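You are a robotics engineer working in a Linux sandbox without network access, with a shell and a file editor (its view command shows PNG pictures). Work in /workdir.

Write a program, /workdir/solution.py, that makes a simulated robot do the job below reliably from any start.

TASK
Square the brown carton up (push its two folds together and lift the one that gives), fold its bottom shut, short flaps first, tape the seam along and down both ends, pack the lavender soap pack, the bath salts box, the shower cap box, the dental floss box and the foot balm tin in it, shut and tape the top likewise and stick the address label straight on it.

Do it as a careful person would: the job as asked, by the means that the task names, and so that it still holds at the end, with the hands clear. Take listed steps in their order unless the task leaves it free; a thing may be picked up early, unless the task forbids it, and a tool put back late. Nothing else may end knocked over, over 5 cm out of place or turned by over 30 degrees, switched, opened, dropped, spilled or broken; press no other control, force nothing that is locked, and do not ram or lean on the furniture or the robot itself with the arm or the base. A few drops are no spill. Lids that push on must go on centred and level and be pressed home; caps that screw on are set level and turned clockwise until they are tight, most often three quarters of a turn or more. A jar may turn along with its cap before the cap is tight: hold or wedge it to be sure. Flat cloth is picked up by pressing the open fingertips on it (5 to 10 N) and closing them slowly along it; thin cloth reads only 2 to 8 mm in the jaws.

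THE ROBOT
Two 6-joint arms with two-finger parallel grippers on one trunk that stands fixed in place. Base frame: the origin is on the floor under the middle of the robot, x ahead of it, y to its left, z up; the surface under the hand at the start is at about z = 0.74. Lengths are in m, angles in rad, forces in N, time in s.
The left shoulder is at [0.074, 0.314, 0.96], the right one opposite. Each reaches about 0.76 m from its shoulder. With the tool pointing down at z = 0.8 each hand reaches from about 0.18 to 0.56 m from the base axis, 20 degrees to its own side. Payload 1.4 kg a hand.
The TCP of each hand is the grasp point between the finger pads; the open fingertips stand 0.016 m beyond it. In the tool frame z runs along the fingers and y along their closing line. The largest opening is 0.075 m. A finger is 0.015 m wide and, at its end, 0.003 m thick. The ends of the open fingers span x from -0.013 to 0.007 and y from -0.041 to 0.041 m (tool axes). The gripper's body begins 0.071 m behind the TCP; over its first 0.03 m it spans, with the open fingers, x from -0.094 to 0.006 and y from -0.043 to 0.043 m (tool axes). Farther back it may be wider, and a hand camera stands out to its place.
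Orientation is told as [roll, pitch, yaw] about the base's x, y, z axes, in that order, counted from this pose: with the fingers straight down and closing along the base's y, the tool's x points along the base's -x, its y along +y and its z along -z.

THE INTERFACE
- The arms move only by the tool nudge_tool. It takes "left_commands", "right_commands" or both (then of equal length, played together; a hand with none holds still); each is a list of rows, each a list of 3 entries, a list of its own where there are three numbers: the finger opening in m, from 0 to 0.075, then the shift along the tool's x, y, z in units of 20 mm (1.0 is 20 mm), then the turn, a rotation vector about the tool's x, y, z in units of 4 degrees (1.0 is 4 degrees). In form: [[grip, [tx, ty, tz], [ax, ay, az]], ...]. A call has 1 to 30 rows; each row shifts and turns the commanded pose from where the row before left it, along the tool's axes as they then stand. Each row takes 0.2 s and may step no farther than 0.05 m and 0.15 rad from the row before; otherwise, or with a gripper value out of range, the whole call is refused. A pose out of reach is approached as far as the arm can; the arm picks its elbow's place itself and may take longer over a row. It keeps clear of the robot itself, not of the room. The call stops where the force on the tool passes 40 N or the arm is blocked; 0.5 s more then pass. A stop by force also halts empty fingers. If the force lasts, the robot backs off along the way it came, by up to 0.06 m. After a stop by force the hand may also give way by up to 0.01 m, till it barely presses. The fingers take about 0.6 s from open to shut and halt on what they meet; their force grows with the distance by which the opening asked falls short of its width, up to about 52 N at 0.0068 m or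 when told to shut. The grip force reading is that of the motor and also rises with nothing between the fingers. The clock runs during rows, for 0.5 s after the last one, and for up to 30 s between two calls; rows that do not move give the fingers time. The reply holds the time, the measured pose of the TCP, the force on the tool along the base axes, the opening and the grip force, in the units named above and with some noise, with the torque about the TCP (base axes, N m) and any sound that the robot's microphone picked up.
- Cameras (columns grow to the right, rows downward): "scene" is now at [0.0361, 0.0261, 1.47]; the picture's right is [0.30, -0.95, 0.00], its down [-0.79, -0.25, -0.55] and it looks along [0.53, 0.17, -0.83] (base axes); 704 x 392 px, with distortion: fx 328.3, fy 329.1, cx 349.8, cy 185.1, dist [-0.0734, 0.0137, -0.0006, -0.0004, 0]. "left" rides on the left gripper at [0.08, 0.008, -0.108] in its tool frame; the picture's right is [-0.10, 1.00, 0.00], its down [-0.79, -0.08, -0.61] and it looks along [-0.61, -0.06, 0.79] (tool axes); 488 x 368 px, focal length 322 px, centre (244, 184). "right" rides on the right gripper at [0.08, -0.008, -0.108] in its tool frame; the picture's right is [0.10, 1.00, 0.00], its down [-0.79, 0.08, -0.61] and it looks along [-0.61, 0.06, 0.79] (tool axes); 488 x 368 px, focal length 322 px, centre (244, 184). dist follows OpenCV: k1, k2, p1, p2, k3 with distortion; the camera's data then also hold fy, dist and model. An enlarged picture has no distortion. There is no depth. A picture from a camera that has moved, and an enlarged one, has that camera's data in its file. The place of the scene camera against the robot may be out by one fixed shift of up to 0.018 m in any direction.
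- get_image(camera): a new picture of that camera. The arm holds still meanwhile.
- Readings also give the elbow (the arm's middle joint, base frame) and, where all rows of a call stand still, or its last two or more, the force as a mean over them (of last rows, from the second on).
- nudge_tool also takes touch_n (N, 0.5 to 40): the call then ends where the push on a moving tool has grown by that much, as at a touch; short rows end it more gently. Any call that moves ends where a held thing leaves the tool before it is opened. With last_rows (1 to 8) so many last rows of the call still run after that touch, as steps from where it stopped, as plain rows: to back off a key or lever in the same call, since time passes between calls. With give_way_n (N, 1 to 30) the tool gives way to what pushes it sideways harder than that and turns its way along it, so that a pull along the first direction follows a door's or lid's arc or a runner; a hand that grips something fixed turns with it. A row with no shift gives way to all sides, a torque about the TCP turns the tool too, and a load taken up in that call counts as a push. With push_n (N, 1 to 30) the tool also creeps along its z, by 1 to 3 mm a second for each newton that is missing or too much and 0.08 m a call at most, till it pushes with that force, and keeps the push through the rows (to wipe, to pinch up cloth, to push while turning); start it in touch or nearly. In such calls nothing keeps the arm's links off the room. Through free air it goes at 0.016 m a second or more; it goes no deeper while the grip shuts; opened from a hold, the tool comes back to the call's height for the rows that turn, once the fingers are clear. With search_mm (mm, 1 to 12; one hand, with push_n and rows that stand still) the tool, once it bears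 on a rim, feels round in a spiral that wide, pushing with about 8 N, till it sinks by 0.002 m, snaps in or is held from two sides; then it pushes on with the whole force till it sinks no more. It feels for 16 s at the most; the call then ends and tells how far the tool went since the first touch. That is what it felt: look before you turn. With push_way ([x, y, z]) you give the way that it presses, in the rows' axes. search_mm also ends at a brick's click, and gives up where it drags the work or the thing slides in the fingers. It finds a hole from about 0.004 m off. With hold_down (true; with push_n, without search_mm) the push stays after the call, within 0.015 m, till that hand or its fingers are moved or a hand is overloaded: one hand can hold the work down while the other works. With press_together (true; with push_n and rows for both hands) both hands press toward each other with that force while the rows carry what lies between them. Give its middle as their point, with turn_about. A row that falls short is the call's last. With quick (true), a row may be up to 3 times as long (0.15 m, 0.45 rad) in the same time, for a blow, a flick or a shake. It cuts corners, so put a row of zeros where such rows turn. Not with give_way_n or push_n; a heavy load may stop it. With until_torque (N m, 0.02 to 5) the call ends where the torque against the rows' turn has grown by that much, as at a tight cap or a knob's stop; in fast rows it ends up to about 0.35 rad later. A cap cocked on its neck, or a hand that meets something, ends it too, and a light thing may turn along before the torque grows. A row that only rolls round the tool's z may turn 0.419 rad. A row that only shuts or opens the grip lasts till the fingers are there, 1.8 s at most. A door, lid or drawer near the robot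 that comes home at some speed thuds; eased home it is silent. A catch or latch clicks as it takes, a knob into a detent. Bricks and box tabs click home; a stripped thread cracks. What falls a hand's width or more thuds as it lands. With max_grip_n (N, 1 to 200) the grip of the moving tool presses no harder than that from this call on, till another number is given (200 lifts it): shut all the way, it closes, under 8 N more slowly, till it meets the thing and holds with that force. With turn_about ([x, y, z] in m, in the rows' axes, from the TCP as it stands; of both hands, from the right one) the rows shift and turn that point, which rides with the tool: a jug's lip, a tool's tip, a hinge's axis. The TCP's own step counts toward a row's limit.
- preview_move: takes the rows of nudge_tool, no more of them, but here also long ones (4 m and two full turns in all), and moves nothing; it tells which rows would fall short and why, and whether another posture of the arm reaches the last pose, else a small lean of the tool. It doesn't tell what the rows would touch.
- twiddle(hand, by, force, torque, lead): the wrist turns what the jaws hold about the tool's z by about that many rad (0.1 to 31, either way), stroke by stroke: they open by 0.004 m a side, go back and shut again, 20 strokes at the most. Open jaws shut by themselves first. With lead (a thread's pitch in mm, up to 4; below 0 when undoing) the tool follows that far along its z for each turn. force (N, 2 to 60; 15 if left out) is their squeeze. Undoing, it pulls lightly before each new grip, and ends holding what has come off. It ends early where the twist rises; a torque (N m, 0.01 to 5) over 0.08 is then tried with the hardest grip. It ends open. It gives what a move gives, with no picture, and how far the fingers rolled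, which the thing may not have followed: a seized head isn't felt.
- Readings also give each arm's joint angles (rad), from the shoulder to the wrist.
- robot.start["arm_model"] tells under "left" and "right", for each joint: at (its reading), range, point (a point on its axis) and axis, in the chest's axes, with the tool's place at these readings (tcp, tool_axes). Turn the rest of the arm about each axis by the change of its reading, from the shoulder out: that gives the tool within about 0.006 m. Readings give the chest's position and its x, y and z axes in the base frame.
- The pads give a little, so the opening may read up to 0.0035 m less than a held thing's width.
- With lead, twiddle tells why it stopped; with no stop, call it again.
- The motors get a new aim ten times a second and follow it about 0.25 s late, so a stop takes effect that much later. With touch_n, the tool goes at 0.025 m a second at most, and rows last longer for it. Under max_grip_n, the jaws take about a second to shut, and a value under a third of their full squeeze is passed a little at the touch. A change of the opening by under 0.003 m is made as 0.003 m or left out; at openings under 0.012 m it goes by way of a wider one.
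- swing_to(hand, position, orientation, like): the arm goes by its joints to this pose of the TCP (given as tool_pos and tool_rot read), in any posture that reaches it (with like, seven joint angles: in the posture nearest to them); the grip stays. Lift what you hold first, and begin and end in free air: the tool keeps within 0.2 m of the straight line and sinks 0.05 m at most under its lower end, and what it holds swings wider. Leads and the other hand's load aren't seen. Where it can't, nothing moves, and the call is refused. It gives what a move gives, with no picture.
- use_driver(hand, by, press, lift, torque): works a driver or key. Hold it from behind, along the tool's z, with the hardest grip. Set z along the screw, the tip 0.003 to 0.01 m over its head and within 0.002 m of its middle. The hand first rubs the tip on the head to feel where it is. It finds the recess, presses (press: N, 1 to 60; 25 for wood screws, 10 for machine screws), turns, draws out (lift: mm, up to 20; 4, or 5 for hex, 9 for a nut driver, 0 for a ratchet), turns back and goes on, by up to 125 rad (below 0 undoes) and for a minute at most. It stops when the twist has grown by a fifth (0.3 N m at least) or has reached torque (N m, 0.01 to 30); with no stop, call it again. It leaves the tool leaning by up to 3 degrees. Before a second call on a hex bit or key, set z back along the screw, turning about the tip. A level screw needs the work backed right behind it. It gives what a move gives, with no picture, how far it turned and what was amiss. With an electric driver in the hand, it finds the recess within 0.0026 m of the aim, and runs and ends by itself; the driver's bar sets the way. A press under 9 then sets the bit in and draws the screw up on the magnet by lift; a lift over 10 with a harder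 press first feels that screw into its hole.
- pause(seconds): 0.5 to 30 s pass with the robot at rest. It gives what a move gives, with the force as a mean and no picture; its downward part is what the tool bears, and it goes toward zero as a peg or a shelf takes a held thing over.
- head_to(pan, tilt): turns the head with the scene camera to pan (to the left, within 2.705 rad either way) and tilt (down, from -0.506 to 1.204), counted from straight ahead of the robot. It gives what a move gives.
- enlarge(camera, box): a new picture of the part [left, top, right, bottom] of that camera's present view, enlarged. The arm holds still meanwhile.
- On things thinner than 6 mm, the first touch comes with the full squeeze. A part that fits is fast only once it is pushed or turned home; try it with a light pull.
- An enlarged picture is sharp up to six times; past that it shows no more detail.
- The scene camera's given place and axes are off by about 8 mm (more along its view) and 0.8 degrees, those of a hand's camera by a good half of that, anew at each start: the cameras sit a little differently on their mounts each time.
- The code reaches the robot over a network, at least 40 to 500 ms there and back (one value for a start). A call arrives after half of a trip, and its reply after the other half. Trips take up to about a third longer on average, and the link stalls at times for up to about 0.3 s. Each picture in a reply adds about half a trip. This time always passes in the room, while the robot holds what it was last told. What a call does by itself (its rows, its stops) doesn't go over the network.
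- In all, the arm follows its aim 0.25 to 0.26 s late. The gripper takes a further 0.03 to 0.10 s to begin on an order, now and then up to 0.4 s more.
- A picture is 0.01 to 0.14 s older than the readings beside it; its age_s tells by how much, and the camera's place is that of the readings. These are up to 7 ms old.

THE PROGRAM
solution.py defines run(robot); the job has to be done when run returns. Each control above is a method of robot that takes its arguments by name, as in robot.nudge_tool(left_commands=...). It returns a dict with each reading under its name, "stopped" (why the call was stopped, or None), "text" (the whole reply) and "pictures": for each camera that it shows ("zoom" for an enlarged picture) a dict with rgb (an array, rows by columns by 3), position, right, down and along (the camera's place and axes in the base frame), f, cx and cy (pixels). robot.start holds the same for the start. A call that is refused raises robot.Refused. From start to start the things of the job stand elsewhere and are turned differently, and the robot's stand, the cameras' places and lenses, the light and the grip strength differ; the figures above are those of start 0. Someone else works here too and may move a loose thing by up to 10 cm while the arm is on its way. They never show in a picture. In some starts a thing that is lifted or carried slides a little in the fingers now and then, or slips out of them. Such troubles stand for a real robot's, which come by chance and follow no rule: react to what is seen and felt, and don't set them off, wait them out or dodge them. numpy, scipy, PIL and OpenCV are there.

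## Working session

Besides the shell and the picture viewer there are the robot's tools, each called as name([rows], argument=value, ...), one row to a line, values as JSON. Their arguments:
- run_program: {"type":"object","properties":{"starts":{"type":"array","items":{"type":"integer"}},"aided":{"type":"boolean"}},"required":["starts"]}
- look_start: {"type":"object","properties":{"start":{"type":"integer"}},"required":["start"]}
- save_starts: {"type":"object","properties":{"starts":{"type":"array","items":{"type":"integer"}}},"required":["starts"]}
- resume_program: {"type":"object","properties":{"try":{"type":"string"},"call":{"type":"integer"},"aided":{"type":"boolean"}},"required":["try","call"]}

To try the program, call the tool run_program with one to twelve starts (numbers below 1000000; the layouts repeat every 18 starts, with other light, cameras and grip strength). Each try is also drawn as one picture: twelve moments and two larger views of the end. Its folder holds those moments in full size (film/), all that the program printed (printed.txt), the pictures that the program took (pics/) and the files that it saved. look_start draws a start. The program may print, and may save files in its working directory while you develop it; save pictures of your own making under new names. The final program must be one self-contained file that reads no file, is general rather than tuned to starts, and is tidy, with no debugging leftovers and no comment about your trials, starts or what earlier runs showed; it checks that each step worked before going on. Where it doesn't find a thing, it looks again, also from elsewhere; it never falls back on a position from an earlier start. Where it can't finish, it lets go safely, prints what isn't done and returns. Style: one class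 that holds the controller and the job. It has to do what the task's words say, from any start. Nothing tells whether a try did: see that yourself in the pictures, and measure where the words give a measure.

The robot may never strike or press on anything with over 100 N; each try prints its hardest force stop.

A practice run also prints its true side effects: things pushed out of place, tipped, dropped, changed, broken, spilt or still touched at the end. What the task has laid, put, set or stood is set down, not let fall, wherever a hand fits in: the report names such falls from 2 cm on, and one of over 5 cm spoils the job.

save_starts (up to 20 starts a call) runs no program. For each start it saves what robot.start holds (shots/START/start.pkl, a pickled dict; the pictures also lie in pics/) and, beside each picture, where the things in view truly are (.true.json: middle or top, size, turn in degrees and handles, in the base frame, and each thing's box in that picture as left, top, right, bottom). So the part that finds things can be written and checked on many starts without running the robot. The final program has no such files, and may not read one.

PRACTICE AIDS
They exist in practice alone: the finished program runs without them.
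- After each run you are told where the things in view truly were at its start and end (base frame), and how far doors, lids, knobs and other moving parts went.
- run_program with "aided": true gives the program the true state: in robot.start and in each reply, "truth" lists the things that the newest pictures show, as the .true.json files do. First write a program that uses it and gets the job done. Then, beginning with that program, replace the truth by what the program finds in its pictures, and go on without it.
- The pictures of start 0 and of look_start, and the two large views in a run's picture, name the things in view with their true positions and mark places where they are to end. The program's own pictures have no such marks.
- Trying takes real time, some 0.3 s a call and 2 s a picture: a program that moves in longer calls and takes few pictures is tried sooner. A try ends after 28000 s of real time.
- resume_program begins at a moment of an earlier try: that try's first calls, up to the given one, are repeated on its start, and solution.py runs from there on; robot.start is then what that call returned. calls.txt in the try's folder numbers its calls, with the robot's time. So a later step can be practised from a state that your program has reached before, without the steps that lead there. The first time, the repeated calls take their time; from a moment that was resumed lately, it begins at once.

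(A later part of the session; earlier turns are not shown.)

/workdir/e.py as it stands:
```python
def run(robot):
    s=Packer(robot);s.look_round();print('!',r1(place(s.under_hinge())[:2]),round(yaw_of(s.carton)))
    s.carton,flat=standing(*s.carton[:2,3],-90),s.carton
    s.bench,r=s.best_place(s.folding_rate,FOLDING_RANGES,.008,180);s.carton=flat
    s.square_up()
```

```bash
cd /workdir && ls && wc -l src/*.py && cat mk.sh && cat src/a_head.py
```

```text
__pycache__
an.py
cal.py
cal2.py
dev.py
dry.py
e.py
e2.py
g.py
lay
lib.py
mk.sh
mont.py
pf.py
pics
plot.py
pv.py
runs
s1.py
s10.py
s2.py
s3.py
s4.py
s5.py
s6.py
s7.py
s8.py
s9.py
shots
show.sh
solution.py
sq.py
src
src_old
start0
t.py
top.py
v
vis.py
   560 src/a_head.py
   252 src/b_motion.py
   161 src/c_finding.py
   176 src/c_vision.py
   162 src/d_square.py
    97 src/e_fold.py
   200 src/e_move.py
   141 src/f_tape.py
    68 src/g_pack.py
    45 src/x_dev.py
  1862 total
#!/bin/bash
# mk.sh e.py [run tag]  : with run+tag embeds that saved state and prints the call to resume from
cd /workdir; cat src/[a-w]_*.py src/x_dev.py "$1" > solution.py
if [ -n "$2" ]; then python3 - "$2" "$3" <<'PY'
import sys,glob,base64,pickle,re
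d=glob.glob('/workdir/runs/'+sys.argv[1]+'*')[0];f=glob.glob(d+'/**/'+sys.argv[2]+'.pkl',recursive=True)[0];b=open(f,'rb').read()
open('/workdir/solution.py','a').write('\nSTATE=%r\n'%base64.b64encode(b))
c=pickle.loads(b)['_clock'];print(d,c,[l.strip()[:70] for l in open(d+'/calls.txt') if 'pause' in l and any(abs(float(x)-c)<.8 for x in re.findall(r'\d+\.\d+',l))])
PY
fi
python3 -m py_compile solution.py
import cv2
import numpy as np
from scipy.optimize import least_squares
from scipy.spatial.transform import Rotation

X, Y, Z = np.eye(3)
DEG = np.pi / 180
TABLE = 0.74
SIDE = {'left': 1, 'right': -1}
HANDS = tuple(SIDE)
OTHER = {'left': 'right', 'right': 'left'}
DOWN = np.diag([-1.0, 1.0, -1.0])

# Arm: link lengths, joint ranges, joint stiffness and the lead that overcomes each joint's friction.
UPPER_ARM, FOREARM, FOREARM_BEND = 0.264, np.hypot(0.245, 0.06), np.arctan2(0.06, 0.245)
WRIST_DROP, WRIST_TO_TCP = 0.074, np.array([0.044, 0.0, 0.1663])
Q_MIN = np.array([-2.583, -1.536, 0.035, -1.536, 0.035, -2.059])
Q_MAX = np.array([3.019, 2.059, 3.054, 1.536, 3.107, 2.059])
STIFFNESS = np.array([80.0, 80.0, 80.0, 10.0, 10.0, 10.0])
FRICTION_LEAD = np.array([0.005, 0.012, 0.009, 0.010, 0.007, 0.006])
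TIP, OPEN = 0.016, 0.075

# Balls (x, y, z, radius) that fill the palm and one finger, in tool axes.
PALM = np.array([(-.044, 0, -.135, .033), (-.044, 0, -.105, .033), (-.075, 0, -.092, .02),
                 (.08, 0, -.114, .02), (.048, 0, -.116, .012), (.02, 0, -.116, .014)]
                + [(x, y, -.072, .015) for x in (-.009, -.032, -.056, -.079) for y in (-.029, .029)])
FINGER = np.array([(x, .011, -.054, .013) for x in (-.009, -.032, -.056, -.079)]
                  + [(-.007, .008, -.033, .01), (-.026, .008, -.033, .01), (-.045, .007, -.033, .009),
                     (-.005, .003, -.014, .007), (-.018, .003, -.014, .007), (-.031, .003, -.016, .007),
                     (-.003, .002, 0, .005), (-.015, .002, 0, .005), (-.003, .001, .012, .004)])
FINGERTIPS = np.r_[35:41, 48:54]


class Trouble(Exception):
    """A step of the job did not work."""


# Geometry. Nearly all of it also works on arrays of points, angles and poses.

def vec(*values):
    return np.stack(np.broadcast_arrays(*values), -1).astype(float)


def unit(v):
    return np.asarray(v, float) / np.linalg.norm(v, axis=-1, keepdims=True)


def from_rotvec(w):
    return Rotation.from_rotvec(np.reshape(w, (-1, 3))).as_matrix().reshape(np.shape(w) + (3,))


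def rotvec(R):
    return Rotation.from_matrix(R.reshape(-1, 3, 3)).as_rotvec().reshape(R.shape[:-1])


def wrap(angle, period=360):
    return (angle + period / 2) % period - period / 2


def pose(p=(0, 0, 0), R=np.eye(3)):
    T = np.zeros(np.broadcast_shapes(np.shape(p)[:-1], R.shape[:-2]) + (4, 4))
    T[..., :3, :3], T[..., :3, 3], T[..., 3, 3] = R, p, 1
    return T


def moved(x, y, z):
    return pose(vec(x, y, z))


def spun(axis, degrees):
    return pose(R=from_rotvec(np.multiply.outer(degrees, axis) * DEG))


def flat_pose(x, y, yaw, z=TABLE):
    return moved(x, y, z) @ spun(Z, yaw)


def place(T):
    return T[..., :3, 3]


def yaw_of(T):
    return np.arctan2(T[..., 1, 0], T[..., 0, 0]) / DEG


def inv(T):
    return np.linalg.inv(T)


def apply(T, points):
    points = np.asarray(points, float)
    return points @ np.swapaxes(T[..., :3, :3], -1, -2) + (place(T) if points.ndim == 1 else place(T)[..., None, :])


def raised(T, height):
    return moved(0, 0, height) @ T


def leaning(azimuth, tilt, spin=0):
    """A tool pose with the fingertips at the origin, leaning from straight down toward an azimuth."""
    return spun(Z, azimuth) @ spun(-Y, tilt) @ pose(R=DOWN) @ spun(-Z, spin) @ moved(0, 0, -TIP)


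def between(start, end, share):
    share = np.asarray(share, float)[..., None]
    w = rotvec((inv(start) @ end)[..., :3, :3])
    return pose(place(start) + share * (place(end) - place(start)), start[..., :3, :3] @ from_rotvec(share * w))


def line(start, end, step=0.02, turn_step=0.1):
    """Poses along the straight way from start to end, without start."""
    change = inv(start) @ end
    count = np.ceil(max(np.linalg.norm(place(change)) / step, np.linalg.norm(rotvec(change[:3, :3])) / turn_step, 1))
    return between(start, end, np.arange(1, count + 1) / count)


def joined(*ways):
    """One way (..., poses, 4, 4) out of several, one after the other."""
    ways = [way[None] if way.ndim == 2 else way for way in ways]
    front = np.broadcast_shapes(*(way.shape[:-3] for way in ways))
    return np.concatenate([np.broadcast_to(way, front + way.shape[-3:]) for way in ways], -3)


def chain(hand, q):
    """Points on the joint axes, the axes, the TCP and the tool axes for joint angles (..., 6)."""
    side, q = SIDE[hand], np.asarray(q, float)
    q0, q1, q2, q3, q4, q5 = (q[..., i, None] for i in range(6))
    out = np.cos(q0) * X - side * np.sin(q0) * Y
    across = np.cross(Z, out)

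    def risen(angle):
        return np.sin(angle) * out + np.cos(angle) * Z

    base = vec(0.06, 0.3 * side, 0.96) + 0 * out
    shoulder = base + 0.02 * out
    elbow = shoulder + UPPER_ARM * risen(q1)
    knuckle = elbow + FOREARM * risen(q1 + q2 - FOREARM_BEND)
    up, ahead = risen(q1 + q2 + q3 - np.pi), risen(q1 + q2 + q3 - np.pi / 2)
    wrist = knuckle - WRIST_DROP * up
    yaw, roll = side * (q4 - np.pi / 2), side * q5
    back = np.cos(yaw) * up - np.sin(yaw) * across
    beside = np.cos(yaw) * across + np.sin(yaw) * up
    R = np.stack([-np.cos(roll) * ahead - np.sin(roll) * beside,
                  np.cos(roll) * beside - np.sin(roll) * ahead, -back], -1)
    points = np.stack([base, shoulder, elbow, knuckle, wrist, wrist], -2)
    axes = np.stack([-side * Z + 0 * out, across, across, across, side * ahead, side * back], -2)
    return points, axes, wrist + R @ WRIST_TO_TCP, R


def forward(hand, q):
    return pose(*chain(hand, q)[2:])


def inverse(hand, T):
    """Joint angles for tool poses (..., 4, 4) and their least margin to a limit (below 0: out of reach)."""
    side, R = SIDE[hand], T[..., :3, :3]
    d = T[..., :3, 3] - R @ WRIST_TO_TCP - vec(0.06, 0.3 * side, 0.96)
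    azimuth = np.arctan2(d[..., 1], d[..., 0])
    out = np.cos(azimuth)[..., None] * X + np.sin(azimuth)[..., None] * Y
    across = np.cross(Z, out)
    back = -R[..., 2]
    pitch = np.arctan2((back * out).sum(-1), back[..., 2])
    yaw = -np.arcsin(np.clip((back * across).sum(-1), -1, 1))
    roll = np.arctan2(-(R[..., 0] * across).sum(-1), (R[..., 1] * across).sum(-1))
    r = np.hypot(d[..., 0], d[..., 1]) - 0.02 + WRIST_DROP * np.sin(pitch)
    z = d[..., 2] + WRIST_DROP * np.cos(pitch)
    cosine = (r * r + z * z - UPPER_ARM ** 2 - FOREARM ** 2) / (2 * UPPER_ARM * FOREARM)
    bend = np.arccos(np.clip(cosine, -1, 1))
    q1 = np.arctan2(r, z) - np.arctan2(FOREARM * np.sin(bend), UPPER_ARM + FOREARM * np.cos(bend))
    q2 = bend + FOREARM_BEND
    wrist = wrap(pitch - q1 - q2 + np.pi, 2 * np.pi)
    q = np.stack([-side * azimuth, q1, q2, wrist, np.pi / 2 + side * yaw, side * roll], -1)
    margin = np.minimum(np.minimum(q - Q_MIN, Q_MAX - q).min(-1), bend - 0.25)
    return q, margin - np.maximum(np.abs(cosine) - 1, 0)


def bend_for(hand, q, push):
    """How far the joints give under a push: a force, then its place on the tool, then a moment."""
    if push is None:
        return 0
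    points, axes, tcp, R = chain(hand, q)
    size = push.shape[-1]
    at = tcp + (R @ (Z * TIP if size == 3 else push[..., 3:6])[..., None])[..., 0]
    torques = (np.cross(axes, at[..., None, :] - points) * push[..., None, :3]).sum(-1)
    return (torques + ((axes * push[..., None, 6:]).sum(-1) if size == 9 else 0)) / STIFFNESS


def arm_balls(hand, q, opening, extra=None):
    """Centres (..., n, 3) and radii of the balls that fill an arm and what it holds."""
    points, axes, tcp, R = chain(hand, q)
    shoulder, elbow, knuckle, wrist = (points[..., i, :] for i in range(1, 5))
    along = unit(knuckle - elbow)
    above = np.cos(FOREARM_BEND) * np.cross(along, axes[..., 2, :]) + np.sin(FOREARM_BEND) * along
    root, ahead = elbow + 0.06 * above, axes[..., 4, :] * SIDE[hand]
    balls = [(shoulder + (elbow - shoulder) * t, .045) for t in (.3, .55, .8, 1)]
    balls += [(root + (knuckle - root) * t, r)
              for t, r in ((.1, .048), (.3, .043), (.5, .04), (.7, .037), (.85, .037), (1, .042))]
    balls += [(wrist + .062 * ahead, .042), (wrist + .05 * ahead + .04 * unit(knuckle - wrist), .04),
              (wrist, .036), (wrist + .03 * ahead, .036)]
    finger = FINGER + vec(0, opening / 2, 0, 0)
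    local = np.vstack([PALM, finger, finger * vec(1, -1, 1, 1)] + ([] if extra is None else [extra]))
    centres = tcp[..., None, :] + local[:, :3] @ np.swapaxes(R, -1, -2)
    return (np.concatenate([np.stack([c for c, _ in balls], -2), centres], -2),
            np.r_[[r for _, r in balls], local[:, 3]])


def ball_gap(centres, radii, others, sizes):
    a, b = centres.astype(np.float32), np.swapaxes(others, -1, -2).astype(np.float32)
    gaps = a @ (-2 * b)
    gaps += np.einsum('...i,...i', a, a)[..., None]
    gaps += np.einsum('...ij,...ij->...j', b, b)[..., None, :] + 1e-6
    np.sqrt(gaps, out=gaps)
    gaps -= (radii[:, None] + sizes).astype(np.float32)
    return gaps.reshape(gaps.shape[:-2] + (-1,)).min(-1)


def block(low, high, T=np.eye(4)):
    """An obstacle: the pose of its middle and its half sizes."""
    low, high = vec(*low), vec(*high)
    return T @ pose((low + high) / 2), (high - low) / 2


def block_distance(obstacle, points):
    T, half = (np.asarray(part, np.float32) for part in obstacle)
    turn = np.swapaxes(T[..., :3, :3], -1, -2)
    local = turn @ np.swapaxes(np.asarray(points, np.float32), -1, -2) - turn @ T[..., :3, 3:]
    x, y, z = (np.abs(local[..., i, :]) - half[i] for i in range(3))
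    outside = np.sqrt(np.maximum(x, 0) ** 2 + np.maximum(y, 0) ** 2 + np.maximum(z, 0) ** 2)
    return outside + np.minimum(np.maximum(np.maximum(x, y), z), 0)


CORNERS = np.array([(x, y, z) for x in (-1, 1) for y in (-1, 1) for z in (-1, 1)], float)

# Carton: inner length and width, card thickness, and for long and short flaps the hinge's distance from the middle.
# Its frame lies in its middle: x along the long walls, z toward the end that is worked on.
# The shear is the angle between the front wall and the left one: 2 degrees when flat, 90 when square.
LENGTH, WIDTH, CARD, FLAP = 0.22, 0.15, 0.0035, 0.076
HINGE, SLOT, FLAT = (0.0503, 0.0461), 0.003, 2.0
OVERBEND = 135.0
TOUCH, FOLD_FORCE, FOLD_OPENING, GRIP_DEPTH = 0.057, 3.7, 0.062, 0.027
FOLDING_RANGES = [(52, 65), (12, 32)] * 2
FRONT, RIGHT, BACK, LEFT = range(4)
UPPER, LOWER = range(2)


def wall_frame(shear, wall):
    """The middle of a wall's inner face: x along the wall, y inward."""
    if wall % 2:
        return spun(Z, 90 * wall - 90) @ moved(LENGTH / 2, 0, 0) @ spun(Z, shear)
    return spun(Z, 90 * wall) @ pose(-WIDTH / 2 * vec(np.cos(shear * DEG), np.sin(shear * DEG), 0))


def flap_frame(shear, wall, angle, end=UPPER):
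    """The middle of a flap's hinge: x along it, z toward the flap's edge. The angle counts inward."""
    return wall_frame(shear, wall) @ spun(Y, 180 * end) @ moved(0, -CARD / 2, HINGE[wall % 2]) @ spun(-X, angle)


def carton_panels(shear, flaps=np.zeros((2, 4))):
    """The four walls, the upper flaps and the lower flaps as blocks."""
    halves = [LENGTH / 2, WIDTH / 2] * 2
    walls = [block((-half - 0.001, -CARD, -HINGE[i % 2]), (half + 0.001, 0, HINGE[i % 2]), wall_frame(shear, i))
             for i, half in enumerate(halves)]
    return walls + [block((SLOT - half, -CARD / 2, 0), (half - SLOT, CARD / 2, FLAP),
                          flap_frame(shear, i, flaps[end][i], end))
                    for end in (UPPER, LOWER) for i, half in enumerate(halves)]


def standing(x, y, yaw, tilt=90.0, lift=0.0):
    """The carton's frame when it stands on its lower flaps, or, while flat, leans at a tilt from the table."""
    height = (HINGE[0] + FLAP) * np.sin(tilt * DEG) + (CARD + WIDTH / 2 * np.sin(FLAT * DEG)) * np.cos(tilt * DEG)
    return flat_pose(x, y, yaw, TABLE + height + lift) @ spun(X, 90 - tilt)


def lying(x, y, yaw):
    return standing(x, y, yaw, 0.0)


def carton_points(carton, shear):
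    """Points spread over the walls and the straight flaps."""
    grid = vec(np.linspace(-0.5, 0.25, 4)[:, None], 0, vec(-0.126, -0.05, 0.05, 0.126)).reshape(-1, 3)
    return np.concatenate([apply(carton @ wall_frame(shear, wall), grid * ((LENGTH, WIDTH)[wall % 2], 0, 1))
                           for wall in range(4)], -2)


def corners_of(blocks):
    return np.concatenate([apply(T, CORNERS * half) for T, half in blocks], -2)


def rim_of(T, half):
    """Points on the edges of a block."""
    steps = np.linspace(-1, 1, 5)
    grid = vec(steps[:, None, None], steps[:, None], steps).reshape(-1, 3)
    return apply(T, grid[(np.abs(grid) == 1).sum(1) > 1] * half)


def seam_of(carton):
    """The middle of the upper seam: x along it, toward the end that lies away from the robot and to its right."""
    return carton @ moved(0, 0, HINGE[0] + CARD / 2) @ spun(Z, 180 * (carton[..., 0, 0] < carton[..., 1, 0]))


def folder(carton, hand, angle, first_tilt, last_tilt, gap=0.0):
    """The short flap on a hand's side at an angle, and the tool with both fingertips on its back."""
    hinge = carton @ spun(Z, 180 * (carton[..., 1, 0] * SIDE[hand] < 0)) @ flap_frame(90.0, RIGHT, 0.0)
    tilt = first_tilt + (last_tilt - first_tilt) * np.clip((angle - 85) / 60, 0, 1)
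    point = place(spun(-X, angle) @ moved(0, -0.008 - gap, TOUCH))
    return hinge @ spun(-X, angle), hinge @ pose(point) @ leaning(90, tilt) @ moved(0.003, 0, 0.006)


def glide(keys, counts):
    """Values that go straight from each key (a list of numbers) to the next, in so many steps."""
    keys = [vec(*key) for key in keys]
    keys = [key[None] if key.ndim == 1 else key for key in keys]
    keys = np.broadcast_arrays(*keys)
    parts = [a + (b - a) * np.arange(1, n + 1)[:, None] / n for a, b, n in zip(keys, keys[1:], counts) if n]
    return np.moveaxis(np.concatenate(parts, -2), -1, 0)


def flap_grip(along, depth, side, skew):
    """The tool in a flap's frame, with the fingertips so deep over its edge. side's sign puts the camera."""
    return moved(along, 0, FLAP - depth) @ leaning(90 + 90 * np.sign(side), skew)


def placed(T, blocks):
    return [(T @ B, half) for B, half in blocks]


# Tape gun, lying on its side: x along the handle toward the head, z up from the table.
ROLL, ROLL_RADIUS = vec(0.036, 0.008, 0.031), 0.054
ROLLER, ROLLER_RADIUS = vec(0.1415, -0.0505, 0.031), 0.012
HANDLE_Y, HANDLE_WIDTH = -0.0178, 0.022
GUN_BLOCKS = [block((-.1535, -.029, 0), (-.03, -.007, .047)), block((-.018, -.046, 0), (.09, .062, .058)),
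              block((.09, -.0625, 0), (.1535, -.015, .058))]
GUN_BALLS = np.array([(x, HANDLE_Y, .029, .02) for x in (-.138, -.11, -.08, -.05)]
                     + [(.036 + .04 * np.cos(a), .008 + .04 * np.sin(a), z, .018)
                        for a in np.arange(10) * np.pi / 5 for z in (.014, .044)]
                     + [(x, y, z, .014) for x, y in ((.1415, -.0505), (.11, -.036)) for z in (.012, .031, .048)])
# The hand takes the gun one way to move it on the table, and the other way round to tape with it.
CARRYING = moved(-0.062, HANDLE_Y, 0.007) @ leaning(0, 20)
TAPING = moved(-0.036, HANDLE_Y, 0.007) @ leaning(0, 15, 180)

# The roller's distance from the carton's middle on an end wall, the tape's length down it, the pitch that cuts.
ROLLED, TAIL, LAST_TAIL, CUTTING = LENGTH / 2 + CARD + ROLLER_RADIUS, 0.05, 0.057, 66.0
# Pitches of the gun and the place where the left hand changes its hold; then the left hand's two holds.
TAPING_RANGES = [(85, 105), (60, 100), (-0.04, 0.05), (25, 90), (15, 38), (15, 38),
                 (-0.08, -0.04), (0, 50), (-0.085, 0.085), (-0.055, 0.055), (-180, 180), (0, 55), (-180, 180)]
HOLD_DOWN = 17.0
# Where a lower long flap is gripped at its end; the ranges of a grip on a free edge and of the tipped carton's place.
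CORNER_GRIP = 0.089
TIPPING_RANGES = [(-0.08, 0.08), (-1, 1), (-65, 65), (0.3, 0.55), (-0.28, 0.15), (-120, 120)]


def gun_balls(grasp):
    return np.column_stack([apply(inv(grasp), GUN_BALLS[:, :3]), GUN_BALLS[:, 3]])


def roller_push(seam, along, upward):
    force = np.multiply(seam[..., :3, 0], along[..., None]) + upward[..., None] * Z
    return np.concatenate(np.broadcast_arrays(force, apply(inv(TAPING), ROLLER)), -1)


def gun_at(seam, x, z, pitch):
    """The gun with its roller's axis at x, z in the seam's plane and its head pitched down."""
    return seam @ moved(x, 0, z) @ spun(Y, pitch) @ spun(X, 90) @ pose(-ROLLER)


# The goods with their sizes, and the two rows in which they are packed: each thing's place along the carton.
GOODS = {'lavender soap pack': vec(0.075, 0.05, 0.028), 'shower cap box': vec(0.062, 0.045, 0.022),
         'foot balm tin': vec(0.051, 0.051, 0.025), 'dental floss box': vec(0.05, 0.045, 0.02),
         'bath salts box': vec(0.07, 0.045, 0.038)}
ROWS = [{'lavender soap pack': 0.047, 'shower cap box': -0.05},
        {'foot balm tin': 0.072, 'dental floss box': -0.072, 'bath salts box': 0.0}]
ROW = 0.034
# Place and tilt of the grasp; turn, lean and pitch of the thing as it is set down; where the way into the carton begins.
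PACKING_RANGES = [(-0.6, 0.6), (-20, 42), (-8, 8), (0, 18), (-10, 10), (-0.07, 0.07), (-0.05, 0.02), (-35, 5), (-1, 1)]
GOODS_GRIP = 12


def box_of(size):
    return block(size * (-0.5, -0.5, 0), size * (0.5, 0.5, 1))


def floor_of(carton):
    """The middle of the upright carton's floor: x along it, y away from the left shoulder."""
    away = ((place(carton) - vec(0.06, 0.3, 0)) * carton[..., :3, 1]).sum(-1)
    return carton @ moved(0, 0, CARD / 2 - HINGE[1]) @ spun(Z, 180 * (away < 0))


def goods_grasp(size, along, tilt):
    return moved(along * (size[0] - 0.05), 0, size[2] - 0.014) @ leaning(0, tilt) @ moved(0.002, 0, 0)


def way_in(carton, size, spot, shares, spin, lean, pitch, start_x, start_y, start_lean, flip):
    """The poses of one of the goods on its way from above the flaps (share 1) to its place (share 0)."""
    turn = spun(Z, spin) @ spun(X, lean + start_lean * shares) @ spun(Y, pitch) @ spun(Z, 180 * (flip > 0))
    lift = (np.abs(turn[..., 2, :2]) * size[:2] / 2).sum(-1) + 0.185 * shares
    return floor_of(carton) @ moved(spot + start_x * shares, ROW + start_y * shares, lift) @ turn


# Address label: x along it, away from the end that sticks out of the feeder; how deep the fingers take that end.
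LABEL, LABEL_DEPTH, FEEDER_TOP = vec(0.114, 0.076), 0.014, 0.075
FEEDER = [block((-0.034, -0.06, 0), (0.085, 0.06, FEEDER_TOP)), block((-0.057, -0.038, 0.07), (0, 0.038, FEEDER_TOP))]


def label_grip(azimuth, side, pitch, back=0.0, height=0.0):
    """The tool at the label's free end, in the label's frame, with that end bent up by a pitch."""
    sine = np.sin(azimuth * DEG)
    tip = moved(-0.01 * np.abs(sine), -0.022 * sine, 0) @ leaning(azimuth, 90, 90 * np.sign(side)) @ moved(0.003, 0, 0)
    return moved(LABEL_DEPTH - LABEL[0] / 2 - back, 0, height) @ spun(Y, pitch) @ tip


# The workplace, in a frame at the column's corner on the table: x into the niche, y along the column's face.
TABLE_FRONT, TABLE_LEFT, TABLE_RIGHT, TABLE_BACK = -0.325, 0.41, -0.81, 0.22
FURNITURE = [block((0, 0, -0.1), (0.7, TABLE_LEFT, 1.5)), block((-0.06, 0.28, 0.3), (0, 0.46, 1.5)),
             block((-1.5, -1.5, -1), (1, TABLE_RIGHT, 1.5)), block((TABLE_BACK, -1, 0), (0.7, 0, 0.35))]
# Its lines at table height (x + iy), with the table to their left: beyond them it is brighter (0) or warmer (1).
TABLE_LINES = [(0.01j, 0.4j, 16, 0), (0.3, 0.01, 12, 0), (TABLE_LEFT * 1j - 0.01, TABLE_LEFT * 1j - 0.31, 8, 1),
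               (TABLE_FRONT + 0.4j, TABLE_FRONT - 0.8j, 16, 1), (TABLE_RIGHT * 1j - 0.3, TABLE_RIGHT * 1j + 0.4, 8, 1)]


def ring(x, y, z, radius, count=24):
    angles = np.arange(count) * 2 * np.pi / count
    return vec(x + radius * np.cos(angles), y + radius * np.sin(angles), z)


def box_points(size):
    return corners_of([box_of(size)])


# How the things look: hue and its spread, saturations to try (brightnesses, for the label), points of their hull.
LOOKS = {'carton': (38, 14, (0.22, 0.3), box_points(vec(LENGTH + WIDTH + 0.002, 2 * (HINGE[0] + FLAP), 0.008))),
         'gun': (-148, 18, (0.3, 0.42), np.vstack([corners_of([block((-.151, -.028, .017), (-.025, -.008, .045))]),
                                                    ring(0.036, 0.008, 0.058, 0.036)])),
         'label': (0, 180, (1.25, 1.6, 2.1, 2.7), box_points(vec(*LABEL, 0)) + FEEDER_TOP * Z),
         'lavender soap pack': (-87, 30, (0.2, 0.3), box_points(GOODS['lavender soap pack'])),
         'shower cap box': (-23, 26, (0.2, 0.3), box_points(GOODS['shower cap box'])),
         'foot balm tin': (22, 15, (0.5, 0.75), np.vstack([ring(0, 0, z, 0.0255) for z in (0, 0.025)])),
         'dental floss box': (124, 28, (0.2, 0.3), box_points(GOODS['dental floss box'])),
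         'bath salts box': (176, 19, (0.25, 0.4), box_points(GOODS['bath salts box']))}
SHAPES = {'gun': GUN_BLOCKS, 'label': FEEDER, **{name: [box_of(size)] for name, size in GOODS.items()}}


def colours(rgb):
    """Hue, saturation and brightness, all from the logarithms of the three channels."""
    r, g, b = np.moveaxis(np.log(cv2.GaussianBlur(rgb, (0, 0), 0.7) + 3), -1, 0)
    tint = r - (g + b) / 2 + 0.866j * (g - b)
    return np.angle(tint, deg=True), np.abs(tint), (r + g + b) / 3


def fit_hull(picture, pixels, shape):
    """The pose on the table at which a convex shape covers some pixels, the misfit, and the share in plain view."""
    top, eye, ways = TABLE + shape[:, 2].max(), place(picture['pose']), ring(0, 0, 0, 1, 48)
    reach = on_level(picture, pixels, top) @ ways.T
    ends = pixels[reach.argmax(0)]
    outward = unit(project(picture, on_level(picture, ends, top) + 0.002 * ways) - ends)
    plain = sample(picture['clear'], ends[:, None] + outward[:, None] * vec(2, 4)[:, None]).min(1) > 0.99
    spots = np.tile(np.r_[on_level(picture, pixels, top).mean(0)[:2], 0], (360, 1))
    levers = np.column_stack([ways[:, :2], np.ones(48)])
    for scale in (1, 0.02, 0.008, 0.004, 0.002):
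        points = apply(flat_pose(spots[:, 0], spots[:, 1], np.arange(360) - 180), shape) - eye
        miss = reach.max(0) - ((eye + points * (top - eye[2]) / points[..., 2:]) @ ways.T).max(1) - spots[:, 2:]
        weights = np.where(plain | (miss > 0), 1, 0.002) / (1 + (miss / scale) ** 2)
        normal = np.einsum('ni,ij,ik->njk', weights, levers, levers) + np.diag([0.01, 0.01, 12])
        spots += np.linalg.solve(normal, ((weights * miss) @ levers - 12 * spots * Z)[..., None])[..., 0]
    misfit = (np.minimum(np.abs(miss), 0.03) * (plain | (miss > 0))).sum(1) / max(plain.sum(), 1) + np.abs(spots[:, 2]) / 2
    best = misfit.argmin()
    return flat_pose(*spots[best, :2], best - 180), misfit[best], plain.mean()


def camera_pose(picture):
    axes = Rotation.from_matrix(np.column_stack([picture[k] for k in ('right', 'down', 'along')])).as_matrix()
    return pose(picture['position'], axes)


def project(picture, points):
    """Pixels (0 is the middle of the first one) of points in the base frame."""
    p = apply(inv(picture['pose']), points)
    x, y = (p[..., i] / np.maximum(p[..., 2], 0.01) for i in (0, 1))
    return np.stack([picture['cx'] + picture['f'] * x, picture['cy'] + picture['f'] * y], -1) - 0.5


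def rays(picture, pixels):
    d = (np.asarray(pixels, float) + 0.5 - (picture['cx'], picture['cy'])) / picture['f']
    return unit(np.concatenate([d, np.ones_like(d[..., :1])], -1) @ picture['pose'][:3, :3].T)


def on_level(picture, pixels, z):
    d, eye = rays(picture, pixels), picture['pose'][:3, 3]
    return eye + d * (z - eye[2]) / d[..., 2:]


def sample(image, pixels, outside=0):
    pixels = np.asarray(pixels, np.float32)
    return cv2.remap(image, pixels[..., 0], pixels[..., 1], cv2.INTER_LINEAR, borderValue=[outside] * 4)


def silhouette(picture, blocks, scale=1):
    mask = np.zeros(np.array(picture['rgb'].shape[:2]) * scale, np.uint8)
    for T, half in blocks:
        corners = (project(picture, apply(T, CORNERS * half)) + 0.5) * scale - 0.5
        cv2.fillConvexPoly(mask, cv2.convexHull(np.clip(corners * 8, -1e6, 1e6).astype(np.int32)), 255, shift=3)
    return mask


def outline(picture, blocks, spacing=0.008):
    """Points on the outline of some blocks: the block's number, the point in it, and the outward way in the picture."""
    numbers, points, normals, pixels = [], [], [], []
    for number, (T, half) in enumerate(blocks):
        eye = apply(inv(T), picture['pose'][:3, 3])
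        for axis in np.flatnonzero(half > 0.005):
            b, c = (axis + 1) % 3, (axis + 2) % 3
            for sb, sc in ((1, 1), (1, -1), (-1, 1), (-1, -1)):
                if (sb * eye[b] > half[b]) == (sc * eye[c] > half[c]):
                    continue
                local = np.zeros((int(2 * half[axis] / spacing) + 1, 3))
                local[:, axis] = np.linspace(0.003 - half[axis], half[axis] - 0.003, len(local))
                local[:, b], local[:, c] = sb * half[b], sc * half[c]
                at = project(picture, apply(T, local))
                way = unit(at[-1] - at[0] + 1e-9)
                normal = vec(way[1], -way[0])
                normal *= np.sign(normal @ (at.mean(0) - project(picture, T[:3, 3])))
                numbers += [number] * len(local)
                points += list(local)
                normals += [normal] * len(local)
                pixels += list(at)
    numbers, points, normals, pixels = map(np.array, (numbers, points, normals, pixels))
    beyond = pixels[:, None] + normals[:, None] * vec(1.0, 2.5, 4.5)[:, None]
    keep = sample(silhouette(picture, blocks, 2), beyond * 2 + 0.5).max(1) < 128
    return numbers[keep], points[keep], normals[keep], pixels[keep]


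def card_map(rgb):
    """How much each pixel looks like brown card, from 0 to 1."""
    r, g, b = np.moveaxis(cv2.GaussianBlur(rgb, (0, 0), 0.6), -1, 0)
    total = r + g + b + 6
    warmth = (r - b) / total
    hue = (g - b) / np.maximum(r - b, 1)
    return (np.clip((warmth - 0.05) / 0.07, 0, 1) * np.clip((0.36 - warmth) / 0.05, 0, 1)
            * np.clip((0.33 - np.abs(hue - 0.55)) / 0.1, 0, 1)).astype(np.float32)


def find_edges(picture, pixels, normals, reach):
    """Looks along the normals for the place where card ends. Gives the offsets and which of them count."""
    along = np.arange(-reach - 4, reach + 4.01, 0.5)
    sideways = normals[:, ::-1] * (1, -1)
    grid = pixels[:, None] + normals[:, None] * along[:, None]
    card = sum(sample(picture['card'], grid + k * sideways[:, None]) for k in (-1.5, 0, 1.5)) / 3
    clear = sample(picture['clear'], grid)
    total, hidden = np.cumsum(card, 1), np.cumsum(clear < 0.99, 1)
    score = (2 * total[:, 8:-8] - total[:, :-16] - total[:, 16:]) / 8
    score *= hidden[:, 16:] == hidden[:, :-16]
    best = (score - 0.3 * np.abs(along[8:-8]) / (reach + 2)).argmax(1)
    rows = np.arange(len(best))
    offset = along[8:-8][best] + 0.25
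    near = pixels[:, None] + normals[:, None] * (offset[:, None] + np.arange(-3, 3.01, 0.5))[..., None]
    warm = sum(sample(picture['warm'], near + k * sideways[:, None]) for k in (-1.5, 0, 1.5))
    drop = np.maximum(warm[:, :-1] - warm[:, 1:], 0) ** 2
    offset += drop @ np.arange(-2.75, 3, 0.5) / (drop.sum(1) + 1e-6)
    return offset, score[rows, best] > 0.5
```

```bash
cd /workdir && cat src/b_motion.py
```

```text
class Packer:
    """Controls the two arms and does the packing job."""

    def __init__(self, robot):
        self.robot = robot
        self.state = dict(robot.start)
        self.random = np.random.default_rng(0)
        self.room = {'robot': [block((-.2, -.41, .855), (.15, .41, .895)), block((-.1, -.05, .89), (.05, .05, 1.55))],
                     'table': [block((-1, -2, 0), (2, 2, TABLE))]}
        self.table, self.things, self.packed, self.weight = None, {}, {}, 1.0
        self.carton, self.shear, self.flaps = None, FLAT, np.zeros((2, 4))
        self.opening = {hand: self.state[hand + '_grip_width'] for hand in HANDS}
        self.held, self.load = dict.fromkeys(HANDS), dict.fromkeys(HANDS)
        self.errors = {'scene': np.zeros(6), 'left': np.zeros(12), 'right': np.zeros(12)}
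        self.mounts = {hand: inv(self.read_pose(hand)) @ camera_pose(self.state['pictures'][hand]) for hand in HANDS}
        self.aim, self.command, self.lead = {}, {}, {hand: np.zeros(6) for hand in HANDS}
        for hand in HANDS:
            self.restart(hand)

    # ---------------------------------------------------------------- arm control

    def read_pose(self, hand):
        axes = Rotation.from_euler('xyz', self.state[hand + '_tool_rot']).as_matrix() @ DOWN
        return pose(self.state[hand + '_tool_pos'], axes)

    def joint_error(self, hand):
        """How far the links truly stand from what the motors read: fixed offsets and the first joint's play."""
        return self.errors[hand][:6] - vec(0.6 * self.lead[hand][0], 0, 0, 0, 0, 0)

    def joints(self, hand):
        return inverse(hand, self.read_pose(hand))[0] + self.joint_error(hand)

    def tool(self, hand):
        return forward(hand, self.joints(hand))

    def tip(self, hand):
        return apply(self.tool(hand), Z * TIP)

    def aimed(self, hand):
        return forward(hand, self.aim[hand])

    def force(self, hand, point=Z * TIP):
        """The force on a point of the tool, from how far each joint is bent away from its command."""
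        q = inverse(hand, self.read_pose(hand))[0]
        points, axes, tcp, R = chain(hand, q)
        bent = q - inverse(hand, self.command[hand])[0] + self.lead[hand] + bend_for(hand, q, self.load[hand])
        levers = np.cross(axes, tcp + R @ point - points) / (STIFFNESS * FRICTION_LEAD)[:, None]
        return np.linalg.lstsq(levers, bent / FRICTION_LEAD, rcond=None)[0]

    def restart(self, hand):
        """Takes the measured pose as the commanded one, as the robot does after a stop."""
        self.command[hand] = self.read_pose(hand)
        self.aim[hand], self.lead[hand] = self.joints(hand), np.zeros(6)

    def rows_for(self, hand, steps):
        """Rows for steps of (joint angles, opening, force to push with), with friction and load fed forward."""
        rows = []
        for q, opening, push in steps:
            change = q - self.aim[hand]
            self.lead[hand] = np.clip(self.lead[hand] + 6 * change, -FRICTION_LEAD, FRICTION_LEAD)
            bend = bend_for(hand, q, push) + bend_for(hand, q, self.load[hand])
            motors = q - self.joint_error(hand) + self.lead[hand] + bend
            goal = forward(hand, np.clip(motors, Q_MIN + 0.01, Q_MAX - 0.01))
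            parts = []
            for T in line(self.command[hand], goal, 0.049, 0.148):
                step = inv(self.command[hand]) @ T
                parts.append([float(opening), (step[:3, 3] / 0.02).tolist(),
                              (rotvec(step[:3, :3]) / (4 * DEG)).tolist()])
                self.command[hand] = T
            rows.append(parts)
            self.aim[hand], self.opening[hand] = q, opening
        return rows

    def play(self, steps, **options):
        """Plays joint steps for one hand or both together. Tells whether it went through without a stop."""
        count = max(map(len, steps.values()))
        parts = {hand: self.rows_for(hand, s + s[-1:] * (count - len(s))) for hand, s in steps.items()}
        self.dcheck()
        rows = {hand: [] for hand in steps}
        for k in range(count):
            longest = max(len(parts[hand][k]) for hand in steps)
            for hand in steps:
                part = parts[hand][k]
                rows[hand] += part + [[part[-1][0], [0, 0, 0], [0, 0, 0]]] * (longest - len(part))
        for first in range(0, max(map(len, rows.values())), 30):
            commands = {hand + '_commands': r[first:first + 30] for hand, r in rows.items()}
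            self.state.update(self.robot.nudge_tool(**commands, **options))
            if self.state['stopped']:
                for hand in HANDS:
                    self.restart(hand)
                return False
        return True

    def steps(self, hand, poses, opening=None, push=None):
        q, margin = inverse(hand, np.array(poses))
        if margin.min() < -0.15:
            raise Trouble(f'the {hand} hand cannot reach that far')
        pushes = push if np.ndim(push) == 2 else [push] * len(q)
        return [(one, self.opening[hand] if opening is None else opening, push) for one, push in zip(q, pushes)]

    def follow(self, hand, poses, opening=None, push=None, **options):
        return self.play({hand: self.steps(hand, poses, opening, push)}, **options)

    def grip(self, hand, opening, **options):
        self.follow(hand, [self.aimed(hand)] * 2, opening, **options)

    def move(self, hand, goal, step=0.02, opening=None, push=None, **options):
        """Moves one hand in a straight line."""
        return self.follow(hand, line(self.aimed(hand), goal, step), opening, push, **options)

    # ---------------------------------------------------------------- way finding

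    def clearance(self, hand, q, ignore=(), opening=None, other=True, more=(), held=None):
        """Least distance of the arm at joint angles (..., 6) from the room, from more blocks and from the other arm."""
        centres, radii = arm_balls(hand, q, self.opening[hand] if opening is None else opening,
                                   self.held[hand] if held is None else held)
        centres, least = centres.astype(np.float32), np.full(centres.shape[:-2], 1.0)
        if 'tips' in ignore:
            centres, radii = np.delete(centres, FINGERTIPS, -2), np.delete(radii, FINGERTIPS)
        for name, blocks in {**self.room, 'more': more}.items():
            first = 4 if name == 'robot' else 0
            for obstacle in () if name in ignore else blocks:
                least = np.minimum(least, (block_distance(obstacle, centres[..., first:, :]) - radii[first:]).min(-1))
        least = np.minimum(least, ball_gap(centres[..., 14:, :], radii[14:], centres[..., :8, :], radii[:8]) + 0.01)
        if other is not False:
            mate = OTHER[hand]
            theirs = arm_balls(mate, self.aim[mate] if other is True else other, self.opening[mate], self.held[mate])
            least = np.minimum(least, ball_gap(centres, radii, *theirs) - 0.01)
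        return least

    def rate(self, hand, ways, ignore=('tips',), push=None, **options):
        """How much room each of some ways (..., poses, 4, 4) leaves: to obstacles, and to joint limits (a tenth)."""
        q, margin = inverse(hand, ways)
        room = np.minimum(margin / 10, self.clearance(hand, q, ignore, **options))
        if push is not None:
            q = q + bend_for(hand, q, push)
            limits = np.minimum(q - Q_MIN, Q_MAX - q).min(-1) / 10
            options.update(more=(), held=np.empty((0, 4)))
            room = np.minimum(np.minimum(room, limits), self.clearance(hand, q, set(self.room) - {'robot'}, **options))
        return room.min(-1)

    def free_space(self, points, ignore=()):
        """How far points (..., poses, n, 3) stay from the things on the table."""
        return np.min([block_distance(obstacle, points).min((-1, -2)) for name, blocks in self.room.items()
                       for obstacle in blocks if name != 'table' and name not in ignore], 0)

    def search(self, rating, ranges, enough=-np.inf):
        """The numbers within their ranges that rate best, and that rate. It tries anew while that is not enough.

        Clouds of random trials move toward their best members and shrink; the worse half is dropped now and then.
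        """
        low, high = np.array(ranges, float).T
        best, best_rate = None, -np.inf

        def rated(trials):
            nonlocal best, best_rate
            numbers = low + trials.reshape(-1, len(low)) * (high - low)
            rates = rating(*numbers.T[..., None])
            if rates.max() > best_rate:
                best, best_rate = numbers[rates.argmax()], rates.max()
            return rates.reshape(trials.shape[:-1])

        for _ in range(3):
            trials = self.random.random((3, 192, len(low)))
            middles = np.vstack(trials)[np.argsort(-np.concatenate([rated(part) for part in trials]))[:12], None]
            spreads = np.full(middles.shape, 0.18)
            for k in range(6 + len(low)):
                size = 192 // len(middles)
                trials = np.clip(middles + spreads * self.random.normal(size=(len(middles), size, len(low))), 0, 1)
                rates = rated(trials)
                elite = np.take_along_axis(trials, np.argsort(-rates)[:, :size // 5, None], 1)
                weights = np.log((size // 5 + 0.5) / np.arange(1, size // 5 + 1))[None]
                weights /= weights.sum()
                spreads = np.sqrt(0.6 * spreads ** 2 + 0.4 * weights @ (elite - middles) ** 2)
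                middles = weights @ elite
                if (k + 1) % (2 + len(low) // 6) == 0:
                    kept = np.argsort(-rates.max(1))[:max(len(middles) // 2, 1)]
                    middles, spreads = middles[kept], spreads[kept]
            if best_rate >= enough:
                break
        return best, best_rate

    def plan(self, hand, goal, ignore=(), gap=0.025):
        """A way through joint space that keeps clear of everything (two trees grown toward each other)."""
        start = self.aim[hand]
        ends = np.array([start, goal])
        end_gaps = np.minimum(self.clearance(hand, ends, ignore), gap) - 0.002
        weights = vec(1, 1, 0.8, 0.5, 0.4, 0.3)

        def free(a, b):
            count = int(np.abs((b - a) * weights).max() / 0.02) + 2
            q = np.linspace(a, b, count)
            away = np.abs((q[:, None] - ends) * weights).max(-1)
            needed = np.minimum((end_gaps + 0.08 * away).min(-1), gap)
            return all((self.clearance(hand, q[i::3], ignore) >= needed[i::3]).all() for i in range(min(3, count)))

        if free(start, goal):
            return [start, goal]
        trees = [([start], [None]), ([goal], [None])]
        low = np.maximum(ends.min(0) - 0.9, Q_MIN + vec(.1, .1, .5, .1, .1, .1))
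        high = np.minimum(ends.max(0) + 0.9, Q_MAX - 0.1)

        def nearest(tree, q):
            return int(np.linalg.norm((np.array(tree[0]) - q) * weights, axis=1).argmin())

        def branch(tree, i):
            return [] if i is None else branch(tree, tree[1][i]) + [tree[0][i]]

        for attempt in range(3000):
            tree, mate = trees[attempt % 2], trees[1 - attempt % 2]
            wish = self.random.uniform(low, high)
            i = nearest(tree, wish)
            reach = wish - tree[0][i]
            new = tree[0][i] + reach * min(1, self.random.uniform(0.05, 0.4) / np.linalg.norm(reach * weights))
            if not free(tree[0][i], new):
                continue
            tree[0].append(new)
            tree[1].append(i)
            j = nearest(mate, new)
            if free(new, mate[0][j]):
                way = branch(tree, len(tree[0]) - 1) + branch(mate, j)[::-1]
                way = way[::-1] if attempt % 2 else way
                for _ in range(25):
                    if len(way) > 2:
                        a, b = sorted(self.random.choice(len(way) - 1, 2, replace=False))
                        p, q = (way[k] + (way[k + 1] - way[k]) * self.random.random() for k in (a, b))
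                        if free(p, q):
                            way = way[:a + 1] + [p, q] + way[b + 1:]
                return way
        raise Trouble(f'there is no free way for the {hand} arm')

    def travel(self, hand, goal, opening=None, ignore=(), pace=1.0):
        """Takes the hand to a pose through free air."""
        q, margin = inverse(hand, goal)
        if margin < 0:
            raise Trouble(f'the {hand} hand cannot reach that far')
        opening = self.opening[hand] if opening is None else opening
        self.opening[hand] = max(opening, self.opening[hand])
        self.room['carton'] = [] if self.carton is None else self.panels()
        try:
            way = self.plan(hand, q, ignore)
        finally:
            del self.room['carton']
        fine = np.vstack([np.linspace(a, b, 40) for a, b in zip(way, way[1:])])
        _, _, tcp, R = chain(hand, fine)
        rows = np.r_[0, np.cumsum(np.maximum(np.linalg.norm(np.diff(tcp, axis=0), axis=1) / 0.04,
                                             np.linalg.norm(np.diff(R, axis=0), axis=(1, 2)) / 0.18))] / pace
        marks = rows[-1] - np.r_[np.linspace(rows[-1], 1, int(rows[-1]) + 1)[1:], 0.4, 0.1, 0]
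        path = np.column_stack([np.interp(marks, rows, column) for column in fine.T])
        if not self.play({hand: [(one, opening, None) for one in path]}):
            raise Trouble(f'the {hand} arm met something on its way')
```

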